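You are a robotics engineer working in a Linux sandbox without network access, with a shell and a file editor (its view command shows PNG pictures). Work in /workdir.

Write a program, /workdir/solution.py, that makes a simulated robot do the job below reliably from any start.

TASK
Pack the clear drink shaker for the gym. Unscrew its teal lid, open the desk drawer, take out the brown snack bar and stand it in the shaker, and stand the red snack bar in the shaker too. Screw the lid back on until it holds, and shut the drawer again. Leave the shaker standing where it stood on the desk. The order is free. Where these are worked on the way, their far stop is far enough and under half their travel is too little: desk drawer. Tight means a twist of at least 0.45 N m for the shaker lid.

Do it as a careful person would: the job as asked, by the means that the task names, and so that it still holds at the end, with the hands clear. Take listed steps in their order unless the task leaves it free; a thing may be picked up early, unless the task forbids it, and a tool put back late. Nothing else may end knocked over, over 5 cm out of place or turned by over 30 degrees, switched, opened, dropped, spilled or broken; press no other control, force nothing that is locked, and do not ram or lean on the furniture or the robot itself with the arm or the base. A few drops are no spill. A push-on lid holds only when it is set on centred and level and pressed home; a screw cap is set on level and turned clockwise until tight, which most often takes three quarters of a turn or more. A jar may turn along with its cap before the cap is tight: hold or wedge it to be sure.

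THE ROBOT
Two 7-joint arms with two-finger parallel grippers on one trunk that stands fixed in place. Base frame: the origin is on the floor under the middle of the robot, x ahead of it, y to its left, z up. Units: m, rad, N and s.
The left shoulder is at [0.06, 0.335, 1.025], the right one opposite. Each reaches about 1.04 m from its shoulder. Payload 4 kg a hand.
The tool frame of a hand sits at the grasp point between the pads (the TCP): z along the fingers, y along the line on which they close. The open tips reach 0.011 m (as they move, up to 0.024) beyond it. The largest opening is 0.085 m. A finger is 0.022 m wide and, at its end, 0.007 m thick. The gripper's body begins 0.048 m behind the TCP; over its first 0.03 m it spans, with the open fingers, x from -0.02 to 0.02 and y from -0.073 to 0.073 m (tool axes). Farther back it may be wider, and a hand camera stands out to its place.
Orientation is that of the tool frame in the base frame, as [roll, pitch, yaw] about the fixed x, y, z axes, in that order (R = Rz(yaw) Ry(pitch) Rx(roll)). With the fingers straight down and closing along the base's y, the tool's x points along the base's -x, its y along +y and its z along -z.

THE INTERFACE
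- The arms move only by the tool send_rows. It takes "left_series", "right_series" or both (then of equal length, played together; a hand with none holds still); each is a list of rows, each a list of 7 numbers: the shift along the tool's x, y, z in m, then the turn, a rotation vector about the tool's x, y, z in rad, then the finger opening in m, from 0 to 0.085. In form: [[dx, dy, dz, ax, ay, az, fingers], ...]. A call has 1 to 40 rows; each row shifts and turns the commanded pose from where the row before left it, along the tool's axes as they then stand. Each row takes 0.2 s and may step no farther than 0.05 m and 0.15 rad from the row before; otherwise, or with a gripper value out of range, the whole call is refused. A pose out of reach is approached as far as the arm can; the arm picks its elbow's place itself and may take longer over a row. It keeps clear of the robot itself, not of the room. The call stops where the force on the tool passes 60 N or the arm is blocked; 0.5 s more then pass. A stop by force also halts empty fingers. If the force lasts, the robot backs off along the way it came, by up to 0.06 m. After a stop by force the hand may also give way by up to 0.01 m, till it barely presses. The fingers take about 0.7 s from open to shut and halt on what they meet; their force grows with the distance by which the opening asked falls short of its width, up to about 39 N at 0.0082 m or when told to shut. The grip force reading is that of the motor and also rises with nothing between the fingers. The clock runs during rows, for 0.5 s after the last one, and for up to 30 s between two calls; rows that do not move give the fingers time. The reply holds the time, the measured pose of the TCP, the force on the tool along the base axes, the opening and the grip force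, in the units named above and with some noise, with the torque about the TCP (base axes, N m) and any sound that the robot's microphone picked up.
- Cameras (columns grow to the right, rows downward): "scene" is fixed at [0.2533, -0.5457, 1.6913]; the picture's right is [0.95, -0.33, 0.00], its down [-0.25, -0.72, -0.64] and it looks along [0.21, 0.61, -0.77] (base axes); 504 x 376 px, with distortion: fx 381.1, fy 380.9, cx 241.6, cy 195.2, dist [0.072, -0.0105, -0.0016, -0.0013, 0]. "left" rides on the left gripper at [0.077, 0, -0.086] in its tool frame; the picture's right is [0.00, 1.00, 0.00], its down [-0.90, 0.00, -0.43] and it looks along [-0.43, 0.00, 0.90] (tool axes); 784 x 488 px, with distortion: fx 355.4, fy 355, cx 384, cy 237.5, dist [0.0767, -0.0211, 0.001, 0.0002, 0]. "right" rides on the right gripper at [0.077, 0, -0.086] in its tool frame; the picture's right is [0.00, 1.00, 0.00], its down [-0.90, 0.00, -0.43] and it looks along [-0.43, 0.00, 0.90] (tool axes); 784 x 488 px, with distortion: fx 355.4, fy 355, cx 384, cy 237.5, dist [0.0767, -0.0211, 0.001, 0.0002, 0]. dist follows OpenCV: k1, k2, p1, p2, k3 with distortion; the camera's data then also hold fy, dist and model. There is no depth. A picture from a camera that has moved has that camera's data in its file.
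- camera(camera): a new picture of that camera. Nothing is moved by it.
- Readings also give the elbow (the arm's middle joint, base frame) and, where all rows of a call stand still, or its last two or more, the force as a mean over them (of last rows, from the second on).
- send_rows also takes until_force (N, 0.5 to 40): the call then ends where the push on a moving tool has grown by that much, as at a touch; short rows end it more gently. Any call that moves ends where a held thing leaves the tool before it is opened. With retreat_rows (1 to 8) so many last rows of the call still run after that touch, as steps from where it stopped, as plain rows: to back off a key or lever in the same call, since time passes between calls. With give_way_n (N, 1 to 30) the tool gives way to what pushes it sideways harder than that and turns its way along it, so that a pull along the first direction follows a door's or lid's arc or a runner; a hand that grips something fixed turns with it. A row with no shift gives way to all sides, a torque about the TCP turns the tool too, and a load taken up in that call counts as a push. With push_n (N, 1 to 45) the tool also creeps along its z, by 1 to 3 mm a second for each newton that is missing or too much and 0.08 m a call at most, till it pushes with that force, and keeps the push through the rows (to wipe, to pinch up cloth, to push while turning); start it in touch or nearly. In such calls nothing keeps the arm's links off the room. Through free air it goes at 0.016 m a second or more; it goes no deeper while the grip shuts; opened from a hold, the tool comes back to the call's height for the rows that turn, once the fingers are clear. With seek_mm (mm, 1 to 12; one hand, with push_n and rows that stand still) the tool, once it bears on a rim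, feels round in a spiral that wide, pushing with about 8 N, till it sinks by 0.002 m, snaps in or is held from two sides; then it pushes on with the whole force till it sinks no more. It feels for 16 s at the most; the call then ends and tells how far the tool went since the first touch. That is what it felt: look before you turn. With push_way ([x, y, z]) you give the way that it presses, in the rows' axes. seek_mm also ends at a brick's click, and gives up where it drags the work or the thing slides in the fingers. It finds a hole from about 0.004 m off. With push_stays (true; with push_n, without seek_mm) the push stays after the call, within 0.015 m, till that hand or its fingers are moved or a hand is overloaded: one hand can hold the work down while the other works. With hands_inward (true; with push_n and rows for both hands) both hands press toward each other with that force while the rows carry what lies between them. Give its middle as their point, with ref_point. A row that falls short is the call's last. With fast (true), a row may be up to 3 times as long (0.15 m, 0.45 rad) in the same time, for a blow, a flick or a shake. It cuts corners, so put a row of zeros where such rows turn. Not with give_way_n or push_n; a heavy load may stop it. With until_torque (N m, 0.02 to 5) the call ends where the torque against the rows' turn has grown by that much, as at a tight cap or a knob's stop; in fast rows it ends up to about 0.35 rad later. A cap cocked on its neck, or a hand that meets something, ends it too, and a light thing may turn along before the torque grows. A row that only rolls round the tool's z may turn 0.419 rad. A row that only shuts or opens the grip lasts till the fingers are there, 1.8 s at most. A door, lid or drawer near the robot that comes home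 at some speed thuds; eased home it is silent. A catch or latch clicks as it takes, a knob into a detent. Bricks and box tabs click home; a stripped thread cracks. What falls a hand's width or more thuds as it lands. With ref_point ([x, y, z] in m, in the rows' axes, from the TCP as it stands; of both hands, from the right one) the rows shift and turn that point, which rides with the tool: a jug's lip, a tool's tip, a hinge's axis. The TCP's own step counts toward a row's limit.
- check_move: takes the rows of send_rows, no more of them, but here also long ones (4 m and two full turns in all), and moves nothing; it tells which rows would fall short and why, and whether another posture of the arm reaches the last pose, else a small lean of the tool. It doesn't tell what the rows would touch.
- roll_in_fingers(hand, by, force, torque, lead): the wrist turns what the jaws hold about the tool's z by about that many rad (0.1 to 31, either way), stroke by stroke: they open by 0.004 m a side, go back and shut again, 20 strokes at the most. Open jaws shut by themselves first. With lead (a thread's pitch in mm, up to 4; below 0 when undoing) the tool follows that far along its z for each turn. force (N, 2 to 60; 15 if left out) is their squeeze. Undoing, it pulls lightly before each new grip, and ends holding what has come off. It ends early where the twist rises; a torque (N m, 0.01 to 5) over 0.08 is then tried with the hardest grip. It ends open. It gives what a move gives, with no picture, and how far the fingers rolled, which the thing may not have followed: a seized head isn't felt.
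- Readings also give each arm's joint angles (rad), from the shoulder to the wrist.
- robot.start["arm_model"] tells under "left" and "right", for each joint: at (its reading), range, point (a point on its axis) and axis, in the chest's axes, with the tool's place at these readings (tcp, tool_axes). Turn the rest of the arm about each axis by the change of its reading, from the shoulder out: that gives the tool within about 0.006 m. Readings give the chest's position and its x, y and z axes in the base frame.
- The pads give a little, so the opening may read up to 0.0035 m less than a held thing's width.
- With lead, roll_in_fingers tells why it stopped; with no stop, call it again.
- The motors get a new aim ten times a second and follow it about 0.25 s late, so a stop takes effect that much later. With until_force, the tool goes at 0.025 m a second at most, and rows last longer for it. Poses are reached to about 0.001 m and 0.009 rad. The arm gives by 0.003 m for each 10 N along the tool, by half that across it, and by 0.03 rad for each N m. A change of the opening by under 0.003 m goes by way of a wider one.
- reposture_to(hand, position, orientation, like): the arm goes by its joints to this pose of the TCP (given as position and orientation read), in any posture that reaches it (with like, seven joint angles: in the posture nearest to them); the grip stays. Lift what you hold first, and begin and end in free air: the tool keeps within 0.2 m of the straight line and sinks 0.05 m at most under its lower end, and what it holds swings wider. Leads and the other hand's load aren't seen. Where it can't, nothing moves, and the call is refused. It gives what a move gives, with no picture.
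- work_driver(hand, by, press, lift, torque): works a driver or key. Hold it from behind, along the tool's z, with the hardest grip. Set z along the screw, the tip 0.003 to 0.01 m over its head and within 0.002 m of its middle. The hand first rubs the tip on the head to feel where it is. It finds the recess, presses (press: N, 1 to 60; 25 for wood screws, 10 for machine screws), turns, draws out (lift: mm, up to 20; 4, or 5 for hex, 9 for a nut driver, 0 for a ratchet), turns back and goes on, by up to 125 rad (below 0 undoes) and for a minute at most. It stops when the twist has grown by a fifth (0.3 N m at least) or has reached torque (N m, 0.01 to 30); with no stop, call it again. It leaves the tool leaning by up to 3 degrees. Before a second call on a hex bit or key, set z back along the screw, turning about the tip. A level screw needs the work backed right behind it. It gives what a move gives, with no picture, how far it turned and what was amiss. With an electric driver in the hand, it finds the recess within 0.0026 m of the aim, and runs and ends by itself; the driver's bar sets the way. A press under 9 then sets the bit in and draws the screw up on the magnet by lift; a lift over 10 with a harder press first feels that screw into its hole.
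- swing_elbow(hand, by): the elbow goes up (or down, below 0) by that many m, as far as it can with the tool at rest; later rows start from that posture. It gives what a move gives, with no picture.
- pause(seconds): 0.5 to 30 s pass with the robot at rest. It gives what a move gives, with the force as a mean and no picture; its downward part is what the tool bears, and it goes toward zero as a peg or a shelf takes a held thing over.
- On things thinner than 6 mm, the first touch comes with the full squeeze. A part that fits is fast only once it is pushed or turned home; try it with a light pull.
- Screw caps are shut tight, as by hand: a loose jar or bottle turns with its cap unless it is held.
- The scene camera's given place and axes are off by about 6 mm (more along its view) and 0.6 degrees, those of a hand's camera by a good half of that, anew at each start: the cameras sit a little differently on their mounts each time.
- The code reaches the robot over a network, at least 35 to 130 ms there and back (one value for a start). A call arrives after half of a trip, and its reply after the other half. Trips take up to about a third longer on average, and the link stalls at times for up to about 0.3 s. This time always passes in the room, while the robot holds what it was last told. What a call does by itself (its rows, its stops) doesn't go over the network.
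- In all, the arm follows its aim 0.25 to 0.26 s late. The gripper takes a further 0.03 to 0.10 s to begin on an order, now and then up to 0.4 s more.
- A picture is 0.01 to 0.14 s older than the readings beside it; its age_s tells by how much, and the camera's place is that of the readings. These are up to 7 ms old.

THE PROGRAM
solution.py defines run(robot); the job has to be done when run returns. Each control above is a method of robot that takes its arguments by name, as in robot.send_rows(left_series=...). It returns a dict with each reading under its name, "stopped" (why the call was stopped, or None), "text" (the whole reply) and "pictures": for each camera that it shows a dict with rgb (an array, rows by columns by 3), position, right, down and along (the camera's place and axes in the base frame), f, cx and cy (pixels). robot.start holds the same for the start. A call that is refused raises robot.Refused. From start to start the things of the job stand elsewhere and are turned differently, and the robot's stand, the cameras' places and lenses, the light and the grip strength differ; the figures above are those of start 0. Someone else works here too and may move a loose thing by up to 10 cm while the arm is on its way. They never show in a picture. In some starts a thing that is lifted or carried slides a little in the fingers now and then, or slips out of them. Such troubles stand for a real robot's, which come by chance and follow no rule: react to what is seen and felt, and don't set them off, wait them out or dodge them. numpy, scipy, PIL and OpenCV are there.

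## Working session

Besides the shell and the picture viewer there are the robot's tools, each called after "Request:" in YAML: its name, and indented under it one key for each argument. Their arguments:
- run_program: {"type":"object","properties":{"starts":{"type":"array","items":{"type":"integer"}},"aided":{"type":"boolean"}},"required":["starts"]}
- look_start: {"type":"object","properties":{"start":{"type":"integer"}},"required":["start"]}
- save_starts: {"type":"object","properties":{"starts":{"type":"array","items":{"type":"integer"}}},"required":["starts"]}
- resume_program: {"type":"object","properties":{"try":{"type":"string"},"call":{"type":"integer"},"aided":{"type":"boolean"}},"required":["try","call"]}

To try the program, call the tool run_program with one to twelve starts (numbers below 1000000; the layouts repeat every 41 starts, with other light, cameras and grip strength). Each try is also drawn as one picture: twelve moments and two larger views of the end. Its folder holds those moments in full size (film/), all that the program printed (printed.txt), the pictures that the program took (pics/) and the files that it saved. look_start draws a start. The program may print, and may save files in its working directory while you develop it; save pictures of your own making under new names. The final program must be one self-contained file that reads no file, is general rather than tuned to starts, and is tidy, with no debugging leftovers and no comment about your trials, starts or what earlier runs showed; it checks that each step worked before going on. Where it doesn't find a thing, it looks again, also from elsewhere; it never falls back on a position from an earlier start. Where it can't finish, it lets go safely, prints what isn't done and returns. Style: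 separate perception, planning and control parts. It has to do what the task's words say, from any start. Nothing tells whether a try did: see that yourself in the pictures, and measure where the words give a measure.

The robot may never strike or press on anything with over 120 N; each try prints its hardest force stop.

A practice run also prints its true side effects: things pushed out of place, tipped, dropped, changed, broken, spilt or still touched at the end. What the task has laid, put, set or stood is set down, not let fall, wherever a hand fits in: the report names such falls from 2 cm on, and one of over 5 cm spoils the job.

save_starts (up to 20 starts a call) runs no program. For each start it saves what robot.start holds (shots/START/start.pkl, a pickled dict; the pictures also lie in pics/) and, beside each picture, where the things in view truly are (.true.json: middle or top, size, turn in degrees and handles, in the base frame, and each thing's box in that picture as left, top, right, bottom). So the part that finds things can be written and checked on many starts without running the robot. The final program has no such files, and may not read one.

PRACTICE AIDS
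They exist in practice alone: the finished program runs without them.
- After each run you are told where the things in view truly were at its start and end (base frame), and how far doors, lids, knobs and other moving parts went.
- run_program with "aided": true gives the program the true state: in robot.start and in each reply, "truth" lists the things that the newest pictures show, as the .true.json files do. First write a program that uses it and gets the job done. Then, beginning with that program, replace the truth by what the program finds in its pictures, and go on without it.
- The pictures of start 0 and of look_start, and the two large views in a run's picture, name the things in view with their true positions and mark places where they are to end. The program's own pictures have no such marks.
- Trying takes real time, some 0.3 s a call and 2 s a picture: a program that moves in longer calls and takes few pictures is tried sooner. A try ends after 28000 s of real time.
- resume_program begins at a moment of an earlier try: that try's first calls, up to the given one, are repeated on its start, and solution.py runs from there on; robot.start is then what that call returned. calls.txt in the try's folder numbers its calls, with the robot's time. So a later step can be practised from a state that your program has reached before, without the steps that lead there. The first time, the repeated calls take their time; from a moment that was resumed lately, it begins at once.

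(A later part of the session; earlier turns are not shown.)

View /workdir/runs/045_start247/film.png

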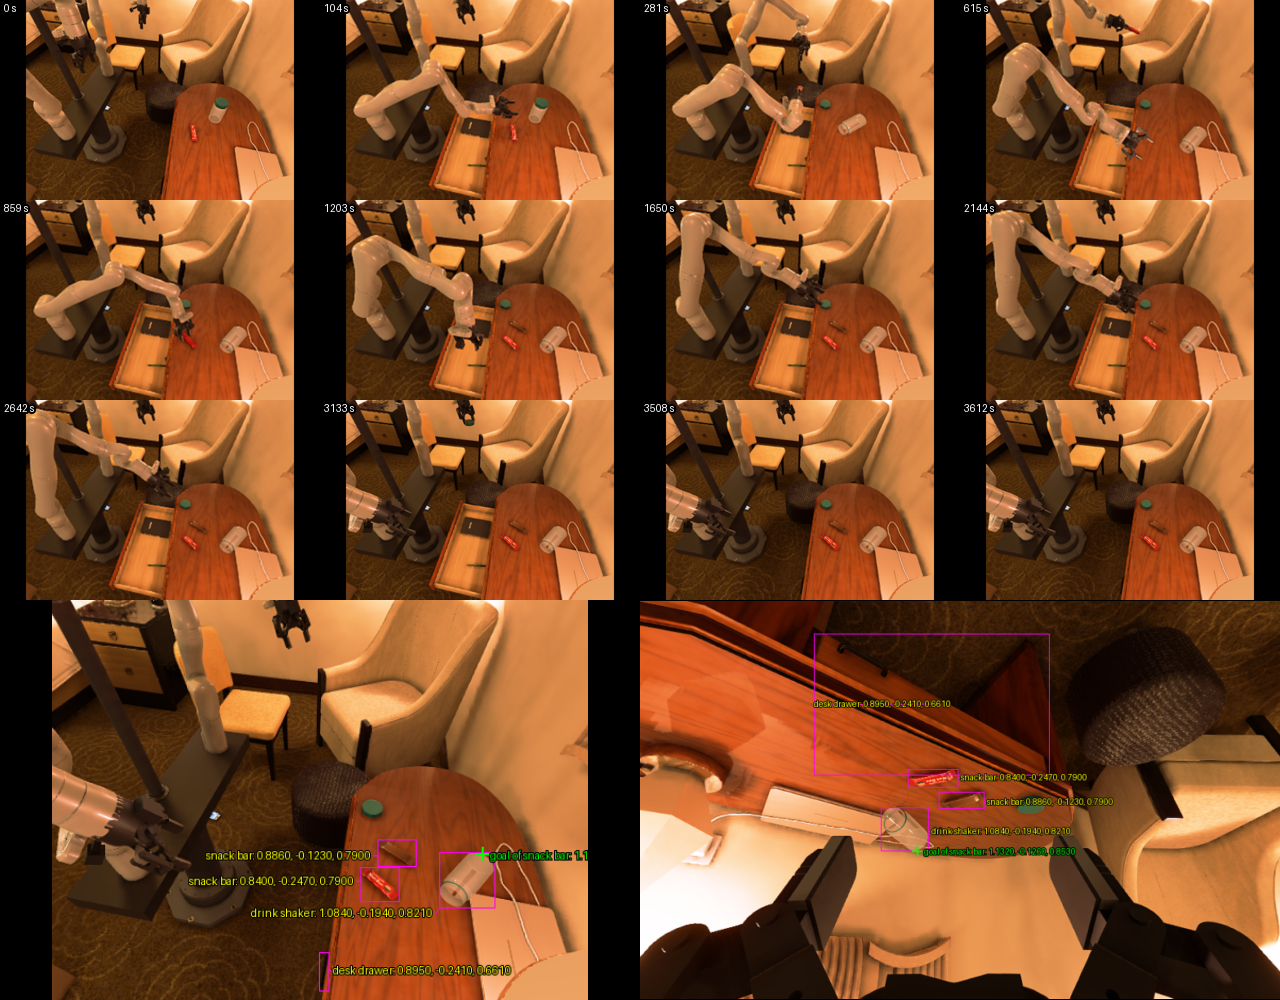

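```bash
cd /workdir && sed -n 420,944p src/e_job.py
```

```text
        Gives that hand's route, and whether the lid is seen on the neck. A shaker that has slid far is gripped anew.
        """
        def sits_at(frame):
            seen, lid_seen = self.watch_shaker(holder)
            return seen and np.less(gap(holder.tool @ holder.held, frame), (0.022, 0.13)).all(), lid_seen

        poses = work_poses(holder.side, tips)
        for _ in range(3):
            legs = np.array([[holder.tool, work @ spin(z=-holder.side * tip), work]
                             for work, tip in zip(poses, itertools.cycle(tips))])
            costs, ends = holder.planner.follow(legs, np.tile(holder.joints, (len(legs), 1)), holder.extra(),
                                                holder.other.balls())
            costs += [3 * over_desk(self.room.desk, work[:3, 3]) for work in poses]
            shakers = np.array(poses) @ holder.held
            number, route, posture = best_meeting(holder, costs, ends, lambda k: routes(shakers[k]), prices, extra)
            holder.glide(*legs[number, 1:], angle=0.07)
            steady, capped = sits_at(shakers[number])
            if steady:
                holder.other.travel(posture)
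                steady, capped = sits_at(shakers[number])
            if steady:
                return holder.tool @ holder.held @ inverse(shakers[number]) @ route, capped
            self.stand_by(holder.other)
            self.return_shaker(holder)
            self.take_shaker([holder])
        raise Trouble("the shaker keeps shifting in the fingers")

    def return_shaker(self, arm):
        """Set the shaker down where it stood; where the arm cannot get there, where it was last taken from."""
        upright = pose(arm.command[:3, 3], aim(heading(arm.command[:3, 2]), deg(87)))
        arm.glide(upright, angle=0.07)
        spare = 0.0 if self.watch_shaker(arm)[0] else 0.05
        ahead = heading(inverse(arm.held)[:3, 2])
        downs = [place @ spin(z=self.taken + slant - ahead) @ inverse(arm.held)
                 for place in (self.home, self.shaker) for slant in deg([0, 12, -12, 24, -24])]
        down = next((down for down in downs if arm.can_follow(*lifted(down)[::-1], margin=0.0)), downs[5])
        low, high = (shifted(place, spare * UP) for place in lifted(down))
        arm.glide(high, angle=0.07)
        arm.feel(low, until_force=5)
        for _ in range(3):
            touched = arm.feel(shifted(down, -0.025 * UP), step=0.004, until_force=4)
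            frame = arm.tool @ arm.held
            if touched and frame[2, 3] < DESK_TOP + 0.004:
                break
            self.watch_shaker(arm)
        if not touched:
            raise Trouble("the shaker found no ground")
        arm.release()
        self.note_shaker(pose([*frame[:2, 3], DESK_TOP]))
        arm.glide(backed(arm.command, 0.06), step=0.008)
        self.withdraw(arm, 0.05 * UP - 0.08 * arm.command[:3, 2], 0.05 * UP)

    def check_shaker(self):
        """See that the shaker stands where it stood, and set it there anew where it seems not to."""
        self.locate_shaker()
        if self.home is not None and gap(self.shaker, self.home)[0] > 0.03:
            self.return_shaker(self.take_shaker(self.arms))
            if gap(self.shaker, self.home)[0] > 0.03:
                raise Trouble("the shaker stands off its place")

    # ---------------------------------------------------------------- lid

    @staticmethod
    def twisting_routes(shaker):
        """Ways to come down on the lid and turn it a stroke clockwise."""
        lid = shaker @ pose([0, 0, LID_TOP - LID_HEIGHT])
        grips = [lid_grip(lid, azimuth) for azimuth in deg(np.arange(0, 360, 60))]
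        return [[backed(grip, 0.06), grip, grip @ spin(z=STROKE / 2), grip @ spin(z=STROKE)] for grip in grips]

    def grip_lid(self, arm, grip):
        arm.feel(grip, until_force=6)
        if not 0.071 < arm.fingers(0) < 0.08:
            arm.fingers(WIDE)
            arm.glide(backed(arm.command, 0.05))
            raise Trouble("the fingers missed the lid")

    def unscrew(self, arm, route):
        """Turn the lid anticlockwise, stroke by stroke, till it lifts; it is left on the neck, the hand above it."""
        above, end, middle, start = route
        arm.glide(above, backed(middle, 0.06), backed(start, 0.06), angle=0.14)
        for stroke in range(5):
            self.grip_lid(arm, start)
            rise = 0.0016 * (stroke + 1) if stroke < 2 else 0.003
            arm.glide(backed(middle, rise - 0.0008), backed(end, rise), angle=0.14)
            free = stroke > 0 and not arm.feel(backed(arm.command, 0.012), step=0.003, until_force=6)
            if free:
                arm.feel(backed(arm.command, -0.016), step=0.003, until_force=3)
            arm.fingers(WIDE)
            if free:
                return arm.glide(backed(arm.command, 0.06))
            start = backed(route[3], rise)
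            arm.glide(backed(middle, rise), start, angle=0.14)
        raise Trouble("the lid does not come off")

    def free_spots(self, depths=(-0.098, -0.02)):
        """Free places on the desk, and their prices."""
        spots = carry(self.room.desk, [(x, y, DESK_TOP) for x in depths for y in np.arange(-0.42, 0.34, 0.06)])
        crowd = [self.shaker[:3, 3]] + [balls[:, :3].mean(0) for balls in self.room.things.values()
                                        if balls[0, 2] > DESK_TOP]
        lanes = np.array([point + share * unit((arm.chain.shoulder - point) * [1, 1, 0])
                          for point in crowd for arm in self.arms for share in (0.06, 0.12, 0.18)])
        near, lane = (np.linalg.norm((spots[:, None] - points)[..., :2], axis=2).min(1) for points in (crowd, lanes))
        prices = 12 * np.clip(0.22 - near, 0, None) + 12 * np.clip(0.14 - lane, 0, None)
        return spots[near > 0.125], prices[near > 0.125]

    def lift_lid(self, arm, lid):
        """Lift the loose lid off the neck, with the fingers as slanted as the reach to the desk will need."""
        spots, prices = self.free_spots()
        outward = heading(carry(inverse(lid), arm.chain.shoulder)) + np.pi
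        options = []
        for tilt, roll in itertools.product(deg([0, 30, 48, 62]), (0, np.pi)):
            downs = [lid_grip(pose(spot), heading(spot - arm.chain.shoulder), tilt, roll) for spot in spots]
            laying = arm.planner.rank([[shifted(down, 0.05 * UP), down] for down in downs], prices, arm.joints,
                                      finger_balls(WIDE), margin=0.002)[0].min()
            grips = [lid_grip(lid, outward + slant, tilt, roll) for slant in deg([0, 35, -35, 70, -70])]
            routes = [[backed(grip, 0.06), grip, shifted(grip, 0.04 * lid[:3, 2])] for grip in grips]
            cost, first, _ = arm.planner.rank(routes, np.zeros(len(routes)), arm.joints, finger_balls(WIDE),
                                              arm.other.balls(bare=True), margin=0.002)
            options.append((laying + cost.min() + 0.5 * tilt, routes[cost.argmin()], first[cost.argmin()]))
        cost, (before, grip, raised), posture = min(options, key=lambda option: option[0])
        if not np.isfinite(cost):
            raise Trouble("there is no place for the lid")
        arm.travel(posture)
        arm.glide(before)
        self.grip_lid(arm, grip)
        arm.hold("lid", lid, lid_balls())
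        if arm.feel(raised, step=0.004, until_force=8):
            arm.release()
            arm.glide(backed(arm.command, 0.06))
            raise Trouble("the lid is still caught on the neck")
        self.capped = self.lid_fell = False

    def uncap(self):
        if self.lid_fell and not self.capped:
            self.locate_lid()
        if not self.capped:
            return
        holder = self.take_shaker(self.arms)
        worker = holder.other
        worker.spread()
        route, _ = self.present(holder, (0.0,), self.twisting_routes, np.zeros(6), finger_balls(WIDE))
        self.unscrew(worker, route)
        self.lift_lid(worker, holder.tool @ holder.held @ pose([0, 0, LID_TOP - LID_HEIGHT + 0.003]))
        self.let_go()

    def take_lid(self):
        """Lift the lid off the desk with an arm whose partner reaches the shaker."""
        if self.lid is None:
            self.locate_lid()
        for _ in range(5):
            arms = [arm for arm in self.arms if self.shaker_plan([arm.other])]
            ways = list(itertools.product(deg(np.arange(-90, 136, 15)), deg([0, 30, 48, 62]), (0, np.pi)))
            grips = [lid_grip(self.lid, *way) for way in ways]
            routes = [[backed(grip, 0.07), grip, shifted(grip, 0.04 * UP)] for grip in grips]
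            choice = arms and best_route(arms, routes, [tilt for _, tilt, _ in ways], WIDE, ("lid",), 0.002)
            if not choice:
                raise Trouble("no hand reaches the lid")
            arm, number, posture = choice
            self.park(arm.other)
            arm.spread()
            arm.travel(posture)
            seen, shift = self.close_in(arm, self.lid, routes[number][:2], ignore=("lid",),
                                        find=lambda views, near: find_lid(views, self.room.desk, near))
            if seen is None:
                self.locate_lid()
                continue
            self.note_lid(seen)
            if shift is not None:
                upturned = self.lid_fell and self.lid_is_hollow(arm)
                self.grip_lid(arm, shift @ grips[number])
                seen = shifted(seen, -carry(inverse(arm.tool), seen[:3, 3])[1] * arm.tool[:3, 1])
                arm.hold("lid", seen @ pose(LID_HEIGHT * UP) @ spin(x=np.pi) if upturned else seen, lid_balls())
                arm.glide(shifted(arm.command, 0.04 * UP), step=0.008)
                self.lid, self.lid_fell = None, False
                if not upturned:
                    return arm
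                self.turn_over(arm, max(deg(30), ways[number][1]))
        raise Trouble("the lid could not be gripped")

    def lid_is_hollow(self, arm):
        """Feel with the shut fingertips whether the lid lies with its open side up."""
        start, over = arm.command, fingertip_at(self.lid[:3, 3] + 0.035 * UP, arm.command[:3, :3])
        arm.fingers(0)
        arm.glide(over)
        touched = arm.feel(shifted(over, -0.025 * UP), step=0.003, until_force=3)
        arm.glide(over, start)
        arm.spread()
        return not touched

    def turn_over(self, giver, tilt):
        """The other hand takes the upturned lid from its closed side, and lays it down the right way up."""
        taker, across = giver.other, heading(inverse(giver.held)[:3, 1])
        self.meet(giver, giver.held, [lid_grip(pose(), across + half, tilt) for half in (0, np.pi)], WIDE)
        self.grip_lid(taker, taker.command)
        taker.hold("lid", giver.tool @ giver.held, lid_balls())
        giver.release()
        giver.glide(backed(giver.command, 0.06), step=0.01)
        self.let_go()

    def seat_lid(self, arm):
        """Lower the lid on to the neck; where it bears on the rim, feel for the neck, and then look whether it sits."""
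        holder, miss = arm.other, np.zeros(3)

        def height():
            return (inverse(holder.tool @ holder.held) @ arm.tool @ arm.held)[2, 3] - (LID_TOP - LID_HEIGHT)

        for _ in range(4):
            shaker = holder.tool @ holder.held
            lid, axis = inverse(shaker) @ arm.command @ arm.held, shaker[:3, 2]
            neck = shifted(shaker, miss + (LID_TOP - LID_HEIGHT) * axis)
            seated = neck @ spin(z=heading(lid[:3, 0])) @ inverse(arm.held)
            arm.glide(shifted(seated, 0.028 * axis))
            free = arm.wrench()
            arm.feel(shifted(seated, -0.008 * axis), step=0.002, until_force=3)
            if height() > 0.009:
                way = (arm.tool[:3, :3].T @ -axis).tolist()
                force, torque = arm.wrench(push_n=3, push_way=way) - free
                contact = np.cross(axis, torque + np.cross(arm.tool[:3, 3] - carry(shaker, SHAKER_RIM * UP), force))
                arm.wrench(push_n=5, seek_mm=5, push_way=way)
                miss = 0.5 * miss + 0.003 * unit(contact + 1e-9)
            if all(self.watch_shaker(holder)) and height() < 0.009:
                return
            arm.glide(shifted(arm.command, 0.02 * axis), step=0.008)
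        raise Trouble("the lid does not find the neck")

    def screw_tight(self, arm, route):
        """Turn the lid clockwise, stroke by stroke, till it meets its stop or the pads slip under a firm twist."""
        _, start, middle, end = route
        firm, tight = 0, False
        for _ in range(6):
            self.grip_lid(arm, start)
            stiff = firm or arm.feel(middle, end @ spin(z=-0.3), step=0.02, angle=0.14, push_n=5, until_torque=0.35)
            self.wound += gap(start, arm.tool)[1]
            for _ in range(min(24, int(gap(arm.tool, end)[1] / 0.025)) if stiff else 0):
                arm.feel(arm.command @ spin(z=0.025), angle=0.013)
                twist = -arm.read("wrist_torque") @ arm.tool[:3, 2]
                firm += twist > FIRM_TWIST
                tight = twist > FULL_TWIST or firm >= 20
                LOG["twist"] = LOG.get("twist", []) + [round(twist, 2)]
                if tight:
                    break
            arm.fingers(WIDE)
            if tight:
                return arm.glide(backed(arm.command, 0.06))
            arm.glide(middle, start, angle=0.14)
        arm.glide(backed(arm.command, 0.06))
        raise Trouble("the lid does not get tight")

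    def put_lid_on(self):
        """Seat the lid on the neck; gives the arm that then holds the shaker."""
        worker = self.take_lid()
        holder = self.take_shaker([worker.other])

        def routes(shaker):
            grips = [shaker @ pose([0, 0, LID_TOP - LID_HEIGHT + 0.003]) @ spin(z=angle) @ inverse(worker.held)
                     for angle in deg(np.arange(0, 360, 45))]
            return [[shifted(grip, 0.04 * shaker[:3, 2]), grip, backed(grip, 0.06)] for grip in grips]

        self.present(holder, (0.0,), routes, np.zeros(8), finger_balls(WIDE))
        self.seat_lid(worker)
        worker.release()
        self.capped, self.wound = True, 0.0
        worker.glide(backed(worker.command, 0.06))
        self.park(worker)
        return holder

    def cap(self):
        holder = self.take_shaker(self.arms) if self.capped else self.put_lid_on()
        worker = holder.other
        worker.spread()
        route, sits = self.present(holder, (0.0,), self.twisting_routes, np.zeros(6), finger_balls(WIDE))
        if sits:
            worker.glide(route[0])
            self.screw_tight(worker, route)
        if sits and self.wound < np.pi / 2:
            self.unscrew(worker, route)
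        if not sits or self.wound < np.pi / 2:
            self.capped, self.lid_fell = False, True
            self.lift_lid(worker, holder.tool @ holder.held @ pose([0, 0, LID_TOP - LID_HEIGHT + 0.007]))
            raise Trouble("the lid sat askew on the neck")
        self.park(worker)
        self.return_shaker(holder)

    # ---------------------------------------------------------------- bars

    def bar_plan(self, name, surface, spare):
        """The best grip on a bar with so much room to spare: arm, opening, bar's frame, route and posture; or None."""
        options = []
        for opening, skews, leans, margin in BAR_GRIPS:
            frames, grips, prices = zip(*bar_grips(self.room, self.bars[name], surface, opening, skews, leans))
            routes = [[backed(grip, 0.08 if surface == DESK_TOP else 0.13), backed(grip, 0.06), grip] for grip in grips]
            choice = best_route(self.arms, routes, prices, opening, (name,), margin + spare)
            if choice:
                arm, k, posture = choice
                options.append((prices[k], (arm, opening, frames[k], routes[k][1:], posture)))
                if prices[k] < 2.5:
                    break
        return min(options, key=lambda option: option[0], default=(0, None))[1]

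    def take_bar(self, name):
        """Lift a bar by a grip across its width; a hand that is blocked asks for more room the next time."""
        self.locate_bar(name)
        spare = 0.0
        for _ in range(8):
            surface = DRAWER_FLOOR if self.bars[name][2, 3] < DRAWER_RIM else DESK_TOP
            self.park(*self.arms)
            plan = self.bar_plan(name, surface, spare)
            if plan is None:
                self.drag_bar(name)
                self.locate_bar(name)
                continue
            arm, opening, bar, route, posture = plan
            arm.fingers(opening)
            arm.travel(posture)
            seen, shift = self.close_in(arm, bar, route, ignore=(name,),
                                        find=lambda views, near: find_bar(views, self.room, name, surface, near, True))
            if shift is not None:
                self.note_bar(name, seen)
                if arm.feel(shift @ route[-1], until_force=6):
                    spare = min(0.006, spare + 0.003)
                elif BAR_THICK - 0.004 < arm.fingers(0) < BAR_WIDTH + 0.003:
                    self.lift_bar(arm, name, seen)
                    return arm
                if arm.width < 0.001:
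                    self.room.decoys.append(seen)
                arm.fingers(opening)
                seen = None
            arm.glide(backed(arm.command, 0.06))
            if seen is None:
                self.locate_bar(name)
            else:
                self.note_bar(name, seen)
        raise Trouble(f"the {name} could not be gripped")

    def lift_bar(self, arm, name, bar):
        """Note how the closing fingers have centred and turned the bar, and lift it clear."""
        across = arm.tool[:3, 1] * np.sign(arm.tool[:3, 1] @ bar[:3, 1])
        pads = carry(arm.tool, [0, 0, 0.014])
        along = unit(np.cross(across, UP))
        middle = pads + ((bar[:3, 3] - pads) @ bar[:3, 0]) * along
        frame = pose([*middle[:2], bar[2, 3]], np.column_stack([along, across, np.cross(along, across)]))
        if arm.width < (BAR_THICK + BAR_WIDTH) / 2:
            frame = shifted(frame @ spin(x=np.pi / 2), (BAR_WIDTH - BAR_THICK) / 2 * UP)
        arm.hold(name, frame, bar_balls())
        arm.glide(shifted(backed(arm.command, 0.02), 0.006 * UP), step=0.008)
        outward, back = -self.room.desk[:3, 0], -arm.command[:3, 2]
        for _ in range(8):
            if placed(arm.tool, arm.load)[:, 2].min() > DESK_TOP + 0.05:
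                break
            self.withdraw(arm, 0.04 * UP, 0.04 * back, 0.03 * outward, 0.02 * UP + 0.02 * outward, 0.015 * UP)

    def drag_bar(self, name):
        """Draw a bar that no grip reaches to a better place, under the shut fingertips."""
        shifts = drag_shifts(self.room, name, self.bars[name])[:12]
        for margin, shift in itertools.product((-0.001, -0.008), shifts):
            routes, prices = drag_routes(self.room.desk, self.bars[name], shift)
            choice = best_route(self.arms, routes, prices, 0.0, (name,), margin)
            if choice:
                break
        else:
            raise Trouble(f"no hand reaches the {name}")
        arm, number, posture = choice
        before, above, end, after, _ = routes[number]
        arm.fingers(0)
        arm.travel(posture)
        arm.glide(before)
        if not arm.feel(above, until_force=4):
            arm.feel(shifted(above, -0.012 * UP), step=0.003, until_force=3)
            arm.feel(shifted(end, (arm.command[2, 3] - above[2, 3] + 0.004) * UP), step=0.004, push_n=4,
                     push_way=(end[:3, :3].T @ -UP).tolist())
            arm.feel(after, until_force=6)
        arm.glide(backed(arm.command, 0.05))
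        self.withdraw(arm, -0.05 * arm.command[:3, 2])

    def meet(self, giver, held, grips, opening):
        """Bring the other hand's open fingers round what a hand holds, to one of some grips in that thing's frame."""
        taker = giver.other
        ways = itertools.product((0.6, 0.76), deg([20, 45, 70, 95]), deg([45, 70, 90]), deg(np.arange(0, 360, 45)))
        takes = [pose([x, 0, 0.95], aim(-taker.side * azimuth, tilt, roll)) for x, azimuth, tilt, roll in ways]
        things = [pose(take[:3, 3], take[:3, :3] @ grips[0][:3, :3].T) for take in takes]
        prices = [3 * over_desk(self.room.desk, take[:3, 3]) + abs(take[2, 0]) for take in takes]
        costs, postures, _ = giver.planner.rank([[give, backed(give, 0.06)] for give in things @ inverse(held)],
                                                prices, giver.joints, giver.extra(), taker.balls())
        number, route, posture = best_meeting(
            giver, costs, postures, lambda k: [[backed(grip, 0.075), grip] for grip in things[k] @ grips],
            np.zeros(len(grips)), finger_balls(opening))
        giver.travel(postures[number])
        taker.spread(opening)
        taker.travel(posture)
        before, grip = giver.tool @ held @ inverse(things[number]) @ route
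        taker.glide(before)
        taker.feel(grip, until_force=6)

    def hand_over(self, giver):
        """The other hand takes the bar end-on by the thin fin at its free end."""
        taker, name = giver.other, giver.thing
        held = giver.held if giver.width > 0.012 else giver.held @ spin(z=np.pi)
        self.meet(giver, held, [fin_grip(0.032) @ spin(z=flip) for flip in (0, np.pi)], 0.08)
        thick = False
        for _ in range(9):
            width = taker.fingers(0)
            if thick and 0.0015 < width < 0.006:
                break
            thick = thick or width >= 0.006
            taker.fingers(0.035 if width > 0.0015 else 0.08)
            taker.feel(backed(taker.command, 0.005 if width >= 0.006 else -0.008), until_force=6)
        else:
            taker.glide(backed(taker.command, 0.075))
            raise Trouble(f"the {taker.hand} hand did not get hold of the {name}")
        taker.hold(name, taker.tool @ inverse(fin_grip(BAR_FIN)), bar_balls())
        giver.release(0.06)
        giver.glide(backed(giver.command, 0.06), step=0.01)
        return taker

    def pack(self, name):
        """Stand a bar in the shaker."""
        if name in self.packed:
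            return
        self.uncap()
        worker = self.hand_over(self.take_bar(name))
        if worker is self.tipper or not self.shaker_plan([worker.other]):
            self.park(worker.other)
            worker = self.hand_over(worker)
        self.park(worker.other)
        holder = self.take_shaker([worker.other])
        height = 0.011 if self.packed else -0.006
        route, _ = self.present(holder, (TIP,), lambda shaker: [slide_in(shaker, height, flip) for flip in (1, -1)],
                                np.zeros(2), finger_balls(0))
        worker.glide(route[0])
        seen = bar_in_fingers(worker.view(), worker.tool, worker.tool @ worker.held)
        if seen is not None:
            route = route @ worker.held @ inverse(seen) @ worker.tool
            worker.hold(name, seen, bar_balls())
            worker.glide(route[0])
        if not worker.feel(route[1], until_force=6):
            worker.feel(route[2], until_force=12)
        if np.linalg.norm(worker.tool[:3, 3] - route[-1][:3, 3]) > 0.02:
            worker.glide(route[0], step=0.01)
            raise Trouble(f"the {name} does not go into the shaker")
        worker.release(0.011)
        worker.glide(backed(worker.command, 0.08), step=0.008)
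        if worker.fingers(0) > 0.0015:
            worker.hold(name, worker.tool @ inverse(fin_grip(BAR_FIN)), bar_balls())
            raise Trouble(f"the {name} has stayed in the fingers")
        self.packed.append(name)
        self.tipper = holder
        self.park(worker)
        self.return_shaker(holder)

    # ---------------------------------------------------------------- the whole

    def put_down(self, arm):
        """Lay the lid or a bar on a free place of the desk."""
        name = arm.thing
        pitches, flips = ((0.0,), (0.0,)) if name == "lid" else ((0.0, 0.45, -0.45), (0.0, np.pi))
        frames, prices = [], []
        spots = zip(*self.free_spots((-0.098, -0.02) if name == "lid" else (-0.05, 0.0)))
        for (spot, price), pitch in itertools.product(spots, pitches):
            height = 0.0 if name == "lid" else max(BAR_THICK, BAR_LENGTH * abs(np.sin(pitch))) / 2
            frames += level_frames(arm.held, arm.chain.shoulder, spot + height * UP, pitch, flips)
            prices += [price + 4 * abs(pitch)] * (len(frames) - len(prices))
        routes = [[shifted(down, 0.05 * UP), down, backed(down, 0.05)] for down in np.array(frames) @ inverse(arm.held)]
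        choice = best_route([arm], routes, prices, arm.width, margin=0.002)
        if choice is None:
            raise Trouble(f"there is no place to lay the {name}")
        _, number, posture = choice
        arm.travel(posture)
        arm.feel(shifted(routes[number][1], -0.01 * UP), step=0.004, until_force=3)
        place = (arm.tool @ arm.held)[:2, 3]
        arm.release(min(WIDE, arm.width + 0.02))
        if name == "lid":
            self.note_lid(pose([*place, DESK_TOP]))
        else:
            self.note_bar(name, frames[number])
        arm.glide(backed(arm.command, 0.05), step=0.01)

    def let_go(self):
        """Put down whatever is held, and park the arms."""
        for arm in self.arms:
            if arm.thing is None and arm.opening == 0:
                empty = arm.width < 0.0015
                arm.fingers(min(WIDE, arm.width + 0.02))
                if not empty:
                    self.withdraw(arm, -0.05 * arm.command[:3, 2])
        for arm in self.arms:
            if arm.thing == "shaker":
                self.stand_by(arm.other)
                self.return_shaker(arm)
        for arm in self.arms:
            if arm.thing is not None:
                self.park(arm.other)
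                self.put_down(arm)
        self.park(*self.arms)

    def succeeds(self, step, *arguments):
        try:
            step(*arguments)
        except (Trouble, ValueError, IndexError, cv2.error) as trouble:
            print(f"Trouble: {trouble}.")
            if isinstance(trouble, Slipped):
                self.note_fall(trouble.thing, trouble.frame)
            return False
        return True

    def attempt(self, step, *arguments):
        for _ in range(5):
            if self.succeeds(step, *arguments):
                return True
            if not self.succeeds(self.let_go):
                self.succeeds(self.let_go)
        return False

    def run(self):
        steps = [("open the drawer", self.open_drawer), ("unscrew the lid", self.uncap),
                 ("pack the red bar", self.pack, "red bar"), ("pack the brown bar", self.pack, "brown bar"),
                 ("screw the lid on", self.cap), ("shut the drawer", self.shut_drawer),
                 ("leave the shaker in its place", self.check_shaker), ("clear the hands", self.let_go)]
        self.attempt(self.survey)
        undone = [words for words, *step in steps if self.shaker is None or not self.attempt(*step)]
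        print("Not done: " + ", ".join(undone) + "." if undone else "All done.")


def run(robot):
    Job(robot).run()
```

```bash
cd /workdir && cat src/d_ctrl.py; ls runs/045_start247/pics | grep png | head -40 | tr '\n' ' '; head -3 runs/045_start247/calls.txt
```

```text
# ================================================================ control

class Slipped(Trouble):
    """What a hand held has left it."""

    def __init__(self, thing, hand, frame):
        super().__init__(f"the {thing} left the {hand} hand")
        self.thing, self.frame = thing, frame


class Declined(Trouble):
    """The robot has refused a call."""


class Arm:
    """One arm: its readings, what it holds, and the robot calls that move it."""

    def __init__(self, robot, hand, readings, room):
        self.robot, self.hand, self.readings, self.room = robot, hand, readings, room
        self.side = 1 if hand == "left" else -1
        self.chain = Chain(robot.start["arm_model"][hand], np.array(robot.start["chest position"]))
        self.planner = Planner(self.chain, room)
        self.eye = Eye()
        self.other = None
        self.opening = WIDE
        self.command = self.tool
        self.thing, self.held, self.load, self.least = None, None, np.empty((0, 4)), 0.0

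    def read(self, name):
        return np.array(self.readings[f"{self.hand}_{name}"], float)

    @property
    def tool(self):
        return pose(self.read("position"), Rotation.from_euler("xyz", self.read("orientation")).as_matrix())

    @property
    def joints(self):
        return self.read("joint angles")

    @property
    def width(self):
        return float(self.read("width"))

    def extra(self):
        return np.vstack([finger_balls(self.width), self.load])

    def balls(self, posture=None, bare=False):
        """The balls that cover the arm; bare leaves out the fingers and what they hold."""
        q = self.joints if posture is None else posture
        centres, radii = arm_balls(self.chain, q[None], np.empty((0, 4)) if bare else self.extra())
        return np.column_stack([centres[0], radii])

    def hold(self, thing, frame, balls):
        """Note that the fingers hold a thing, which is at this frame."""
        self.thing, self.held = thing, inverse(self.tool) @ frame
        self.load, self.least = placed(self.held, balls), max(0.5 * self.width, self.width - 0.02)
        self.room.things.pop(thing, None)

    def forget(self):
        self.thing, self.held, self.load, self.least = None, None, np.empty((0, 4)), 0.0

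    def call(self, name, **arguments):
        try:
            reply = getattr(self.robot, name)(**arguments)
        except self.robot.Refused as refusal:
            raise Declined(f"{name} was refused: {refusal}") from refusal
        self.readings.update(reply)
        for arm in (self, self.other):
            if arm.width < arm.least:
                slipped, self.command = Slipped(arm.thing, arm.hand, arm.tool @ arm.held), self.tool
                arm.forget()
                raise slipped
        return reply

    def send(self, rows, **options):
        for i in range(0, len(rows), 40):
            reply = self.call("send_rows", **{f"{self.hand}_series": rows[i:i + 40]}, **options)
            if reply["stopped"]:
                break
        return reply

    def rows(self, route, step, angle):
        rows, here = [], self.command
        for goal in route:
            length, swing = gap(here, goal)
            count = max(1, int(np.ceil(max(length / step, swing / angle))))
            marks = [blend(here, goal, share) for share in np.linspace(0, 1, count + 1)]
            for a, b in zip(marks, marks[1:]):
                move = inverse(a) @ b
                rows.append([float(x) for x in (*move[:3, 3], *turn_of(move[:3, :3]), self.opening)])
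            here = goal
        return rows

    def feel(self, *route, step=0.006, angle=0.1, **options):
        """Straight legs through the poses; tells whether something stopped the hand on the way."""
        stopped = bool(self.send(self.rows(route, step, angle), **options)["stopped"])
        length, swing = gap(self.tool, route[-1])
        astray = stopped or "push_n" in options or length > 0.012 or swing > 0.06
        self.command = self.tool if astray else route[-1]
        return stopped

    def glide(self, *route, step=0.02, angle=0.1):
        """Straight legs through the poses, in free air."""
        self.feel(*route, step=step, angle=angle)
        length, swing = gap(self.tool, route[-1])
        if length > 0.015 or swing > 0.08:
            raise Trouble(f"the {self.hand} hand fell short of its goal")

    def wrench(self, **options):
        """Stand still, or press as the options say, and tell the force and the torque on the tool."""
        self.send([[0.0] * 6 + [self.opening]] * 4, **options)
        if options:
            self.command = self.tool
        return np.array([self.read("force"), self.read("wrist_torque")])

    def fingers(self, opening):
        """Set the opening of the empty hand, and tell the width reached."""
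        if self.thing is not None:
            raise Trouble(f"the {self.hand} hand still holds the {self.thing}")
        self.opening = float(opening)
        self.send([[0.0] * 6 + [self.opening]] * 2)
        return self.width

    def spread(self, opening=WIDE):
        if self.opening != opening:
            self.fingers(opening)

    def release(self, opening=WIDE):
        self.forget()
        self.fingers(opening)

    def can_follow(self, *route, ignore=(), margin=0.002):
        cost, _ = self.planner.follow(np.array([[self.tool, *route]]), self.joints[None], self.extra(),
                                      self.other.balls(bare=True), ignore, margin)
        return bool(np.isfinite(cost[0]))

    def travel(self, posture):
        """Go to a posture by joint moves on a clear way."""
        if np.abs(posture - self.joints).max() < 0.03:
            return
        way = self.planner.transit(self.joints, posture, self.extra(), self.other.balls())
        if way is None:
            raise Trouble(f"no clear way for the {self.hand} arm")
        for goal in way:
            start = self.joints
            count = int(np.ceil(np.abs(goal - start).max() / (0.9 if self.thing is None else 0.6)))
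            for share in np.linspace(0, 1, count + 1)[1:]:
                self.reposture(start + share * (goal - start))

    def reposture(self, posture, halvings=3):
        """One joint move; where the robot refuses it, two of half the length."""
        tool = self.chain.frames(posture[None])[0][0]
        try:
            reply = self.call("reposture_to", hand=self.hand, position=tool[:3, 3].tolist(), like=posture.tolist(),
                              orientation=Rotation.from_matrix(tool[:3, :3]).as_euler("xyz").tolist())
        except Declined:
            if not halvings:
                raise
            self.reposture((self.joints + posture) / 2, halvings - 1)
            return self.reposture(posture, halvings - 1)
        astray = reply["stopped"] or gap(self.tool, tool)[0] > 0.02
        self.command = self.tool if astray else tool
        if astray:
            raise Trouble(f"the {self.hand} arm was stopped on its way")

    def picture(self, camera=None):
        return self.call("camera", camera=camera or self.hand)["pictures"][camera or self.hand]

    def view(self):
        return self.eye.view(self.picture(), self.tool, self.width)
000_left.png 000_right.png 000_scene.png 013_left.png 014_right.png 015_left.png 016_right.png 017_left.png 018_right.png 064_right.png 066_right.png 070_right.png 075_right.png 078_right.png 1001_left.png 1002_right.png 1006_right.png 1009_right.png 1013_right.png 1020_right.png 1025_left.png 1026_right.png 1030_right.png 1033_right.png 1036_right.png 1039_left.png 1040_right.png 1044_right.png 1047_right.png 1050_right.png 1057_right.png 1063_left.png 1064_right.png 1068_right.png 1071_right.png 1074_right.png 107_right.png 1081_right.png 1086_left.png 1087_right.png 1 2.9 s reposture_to
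2 5.1 s reposture_to
3 8.1 s reposture_to
```

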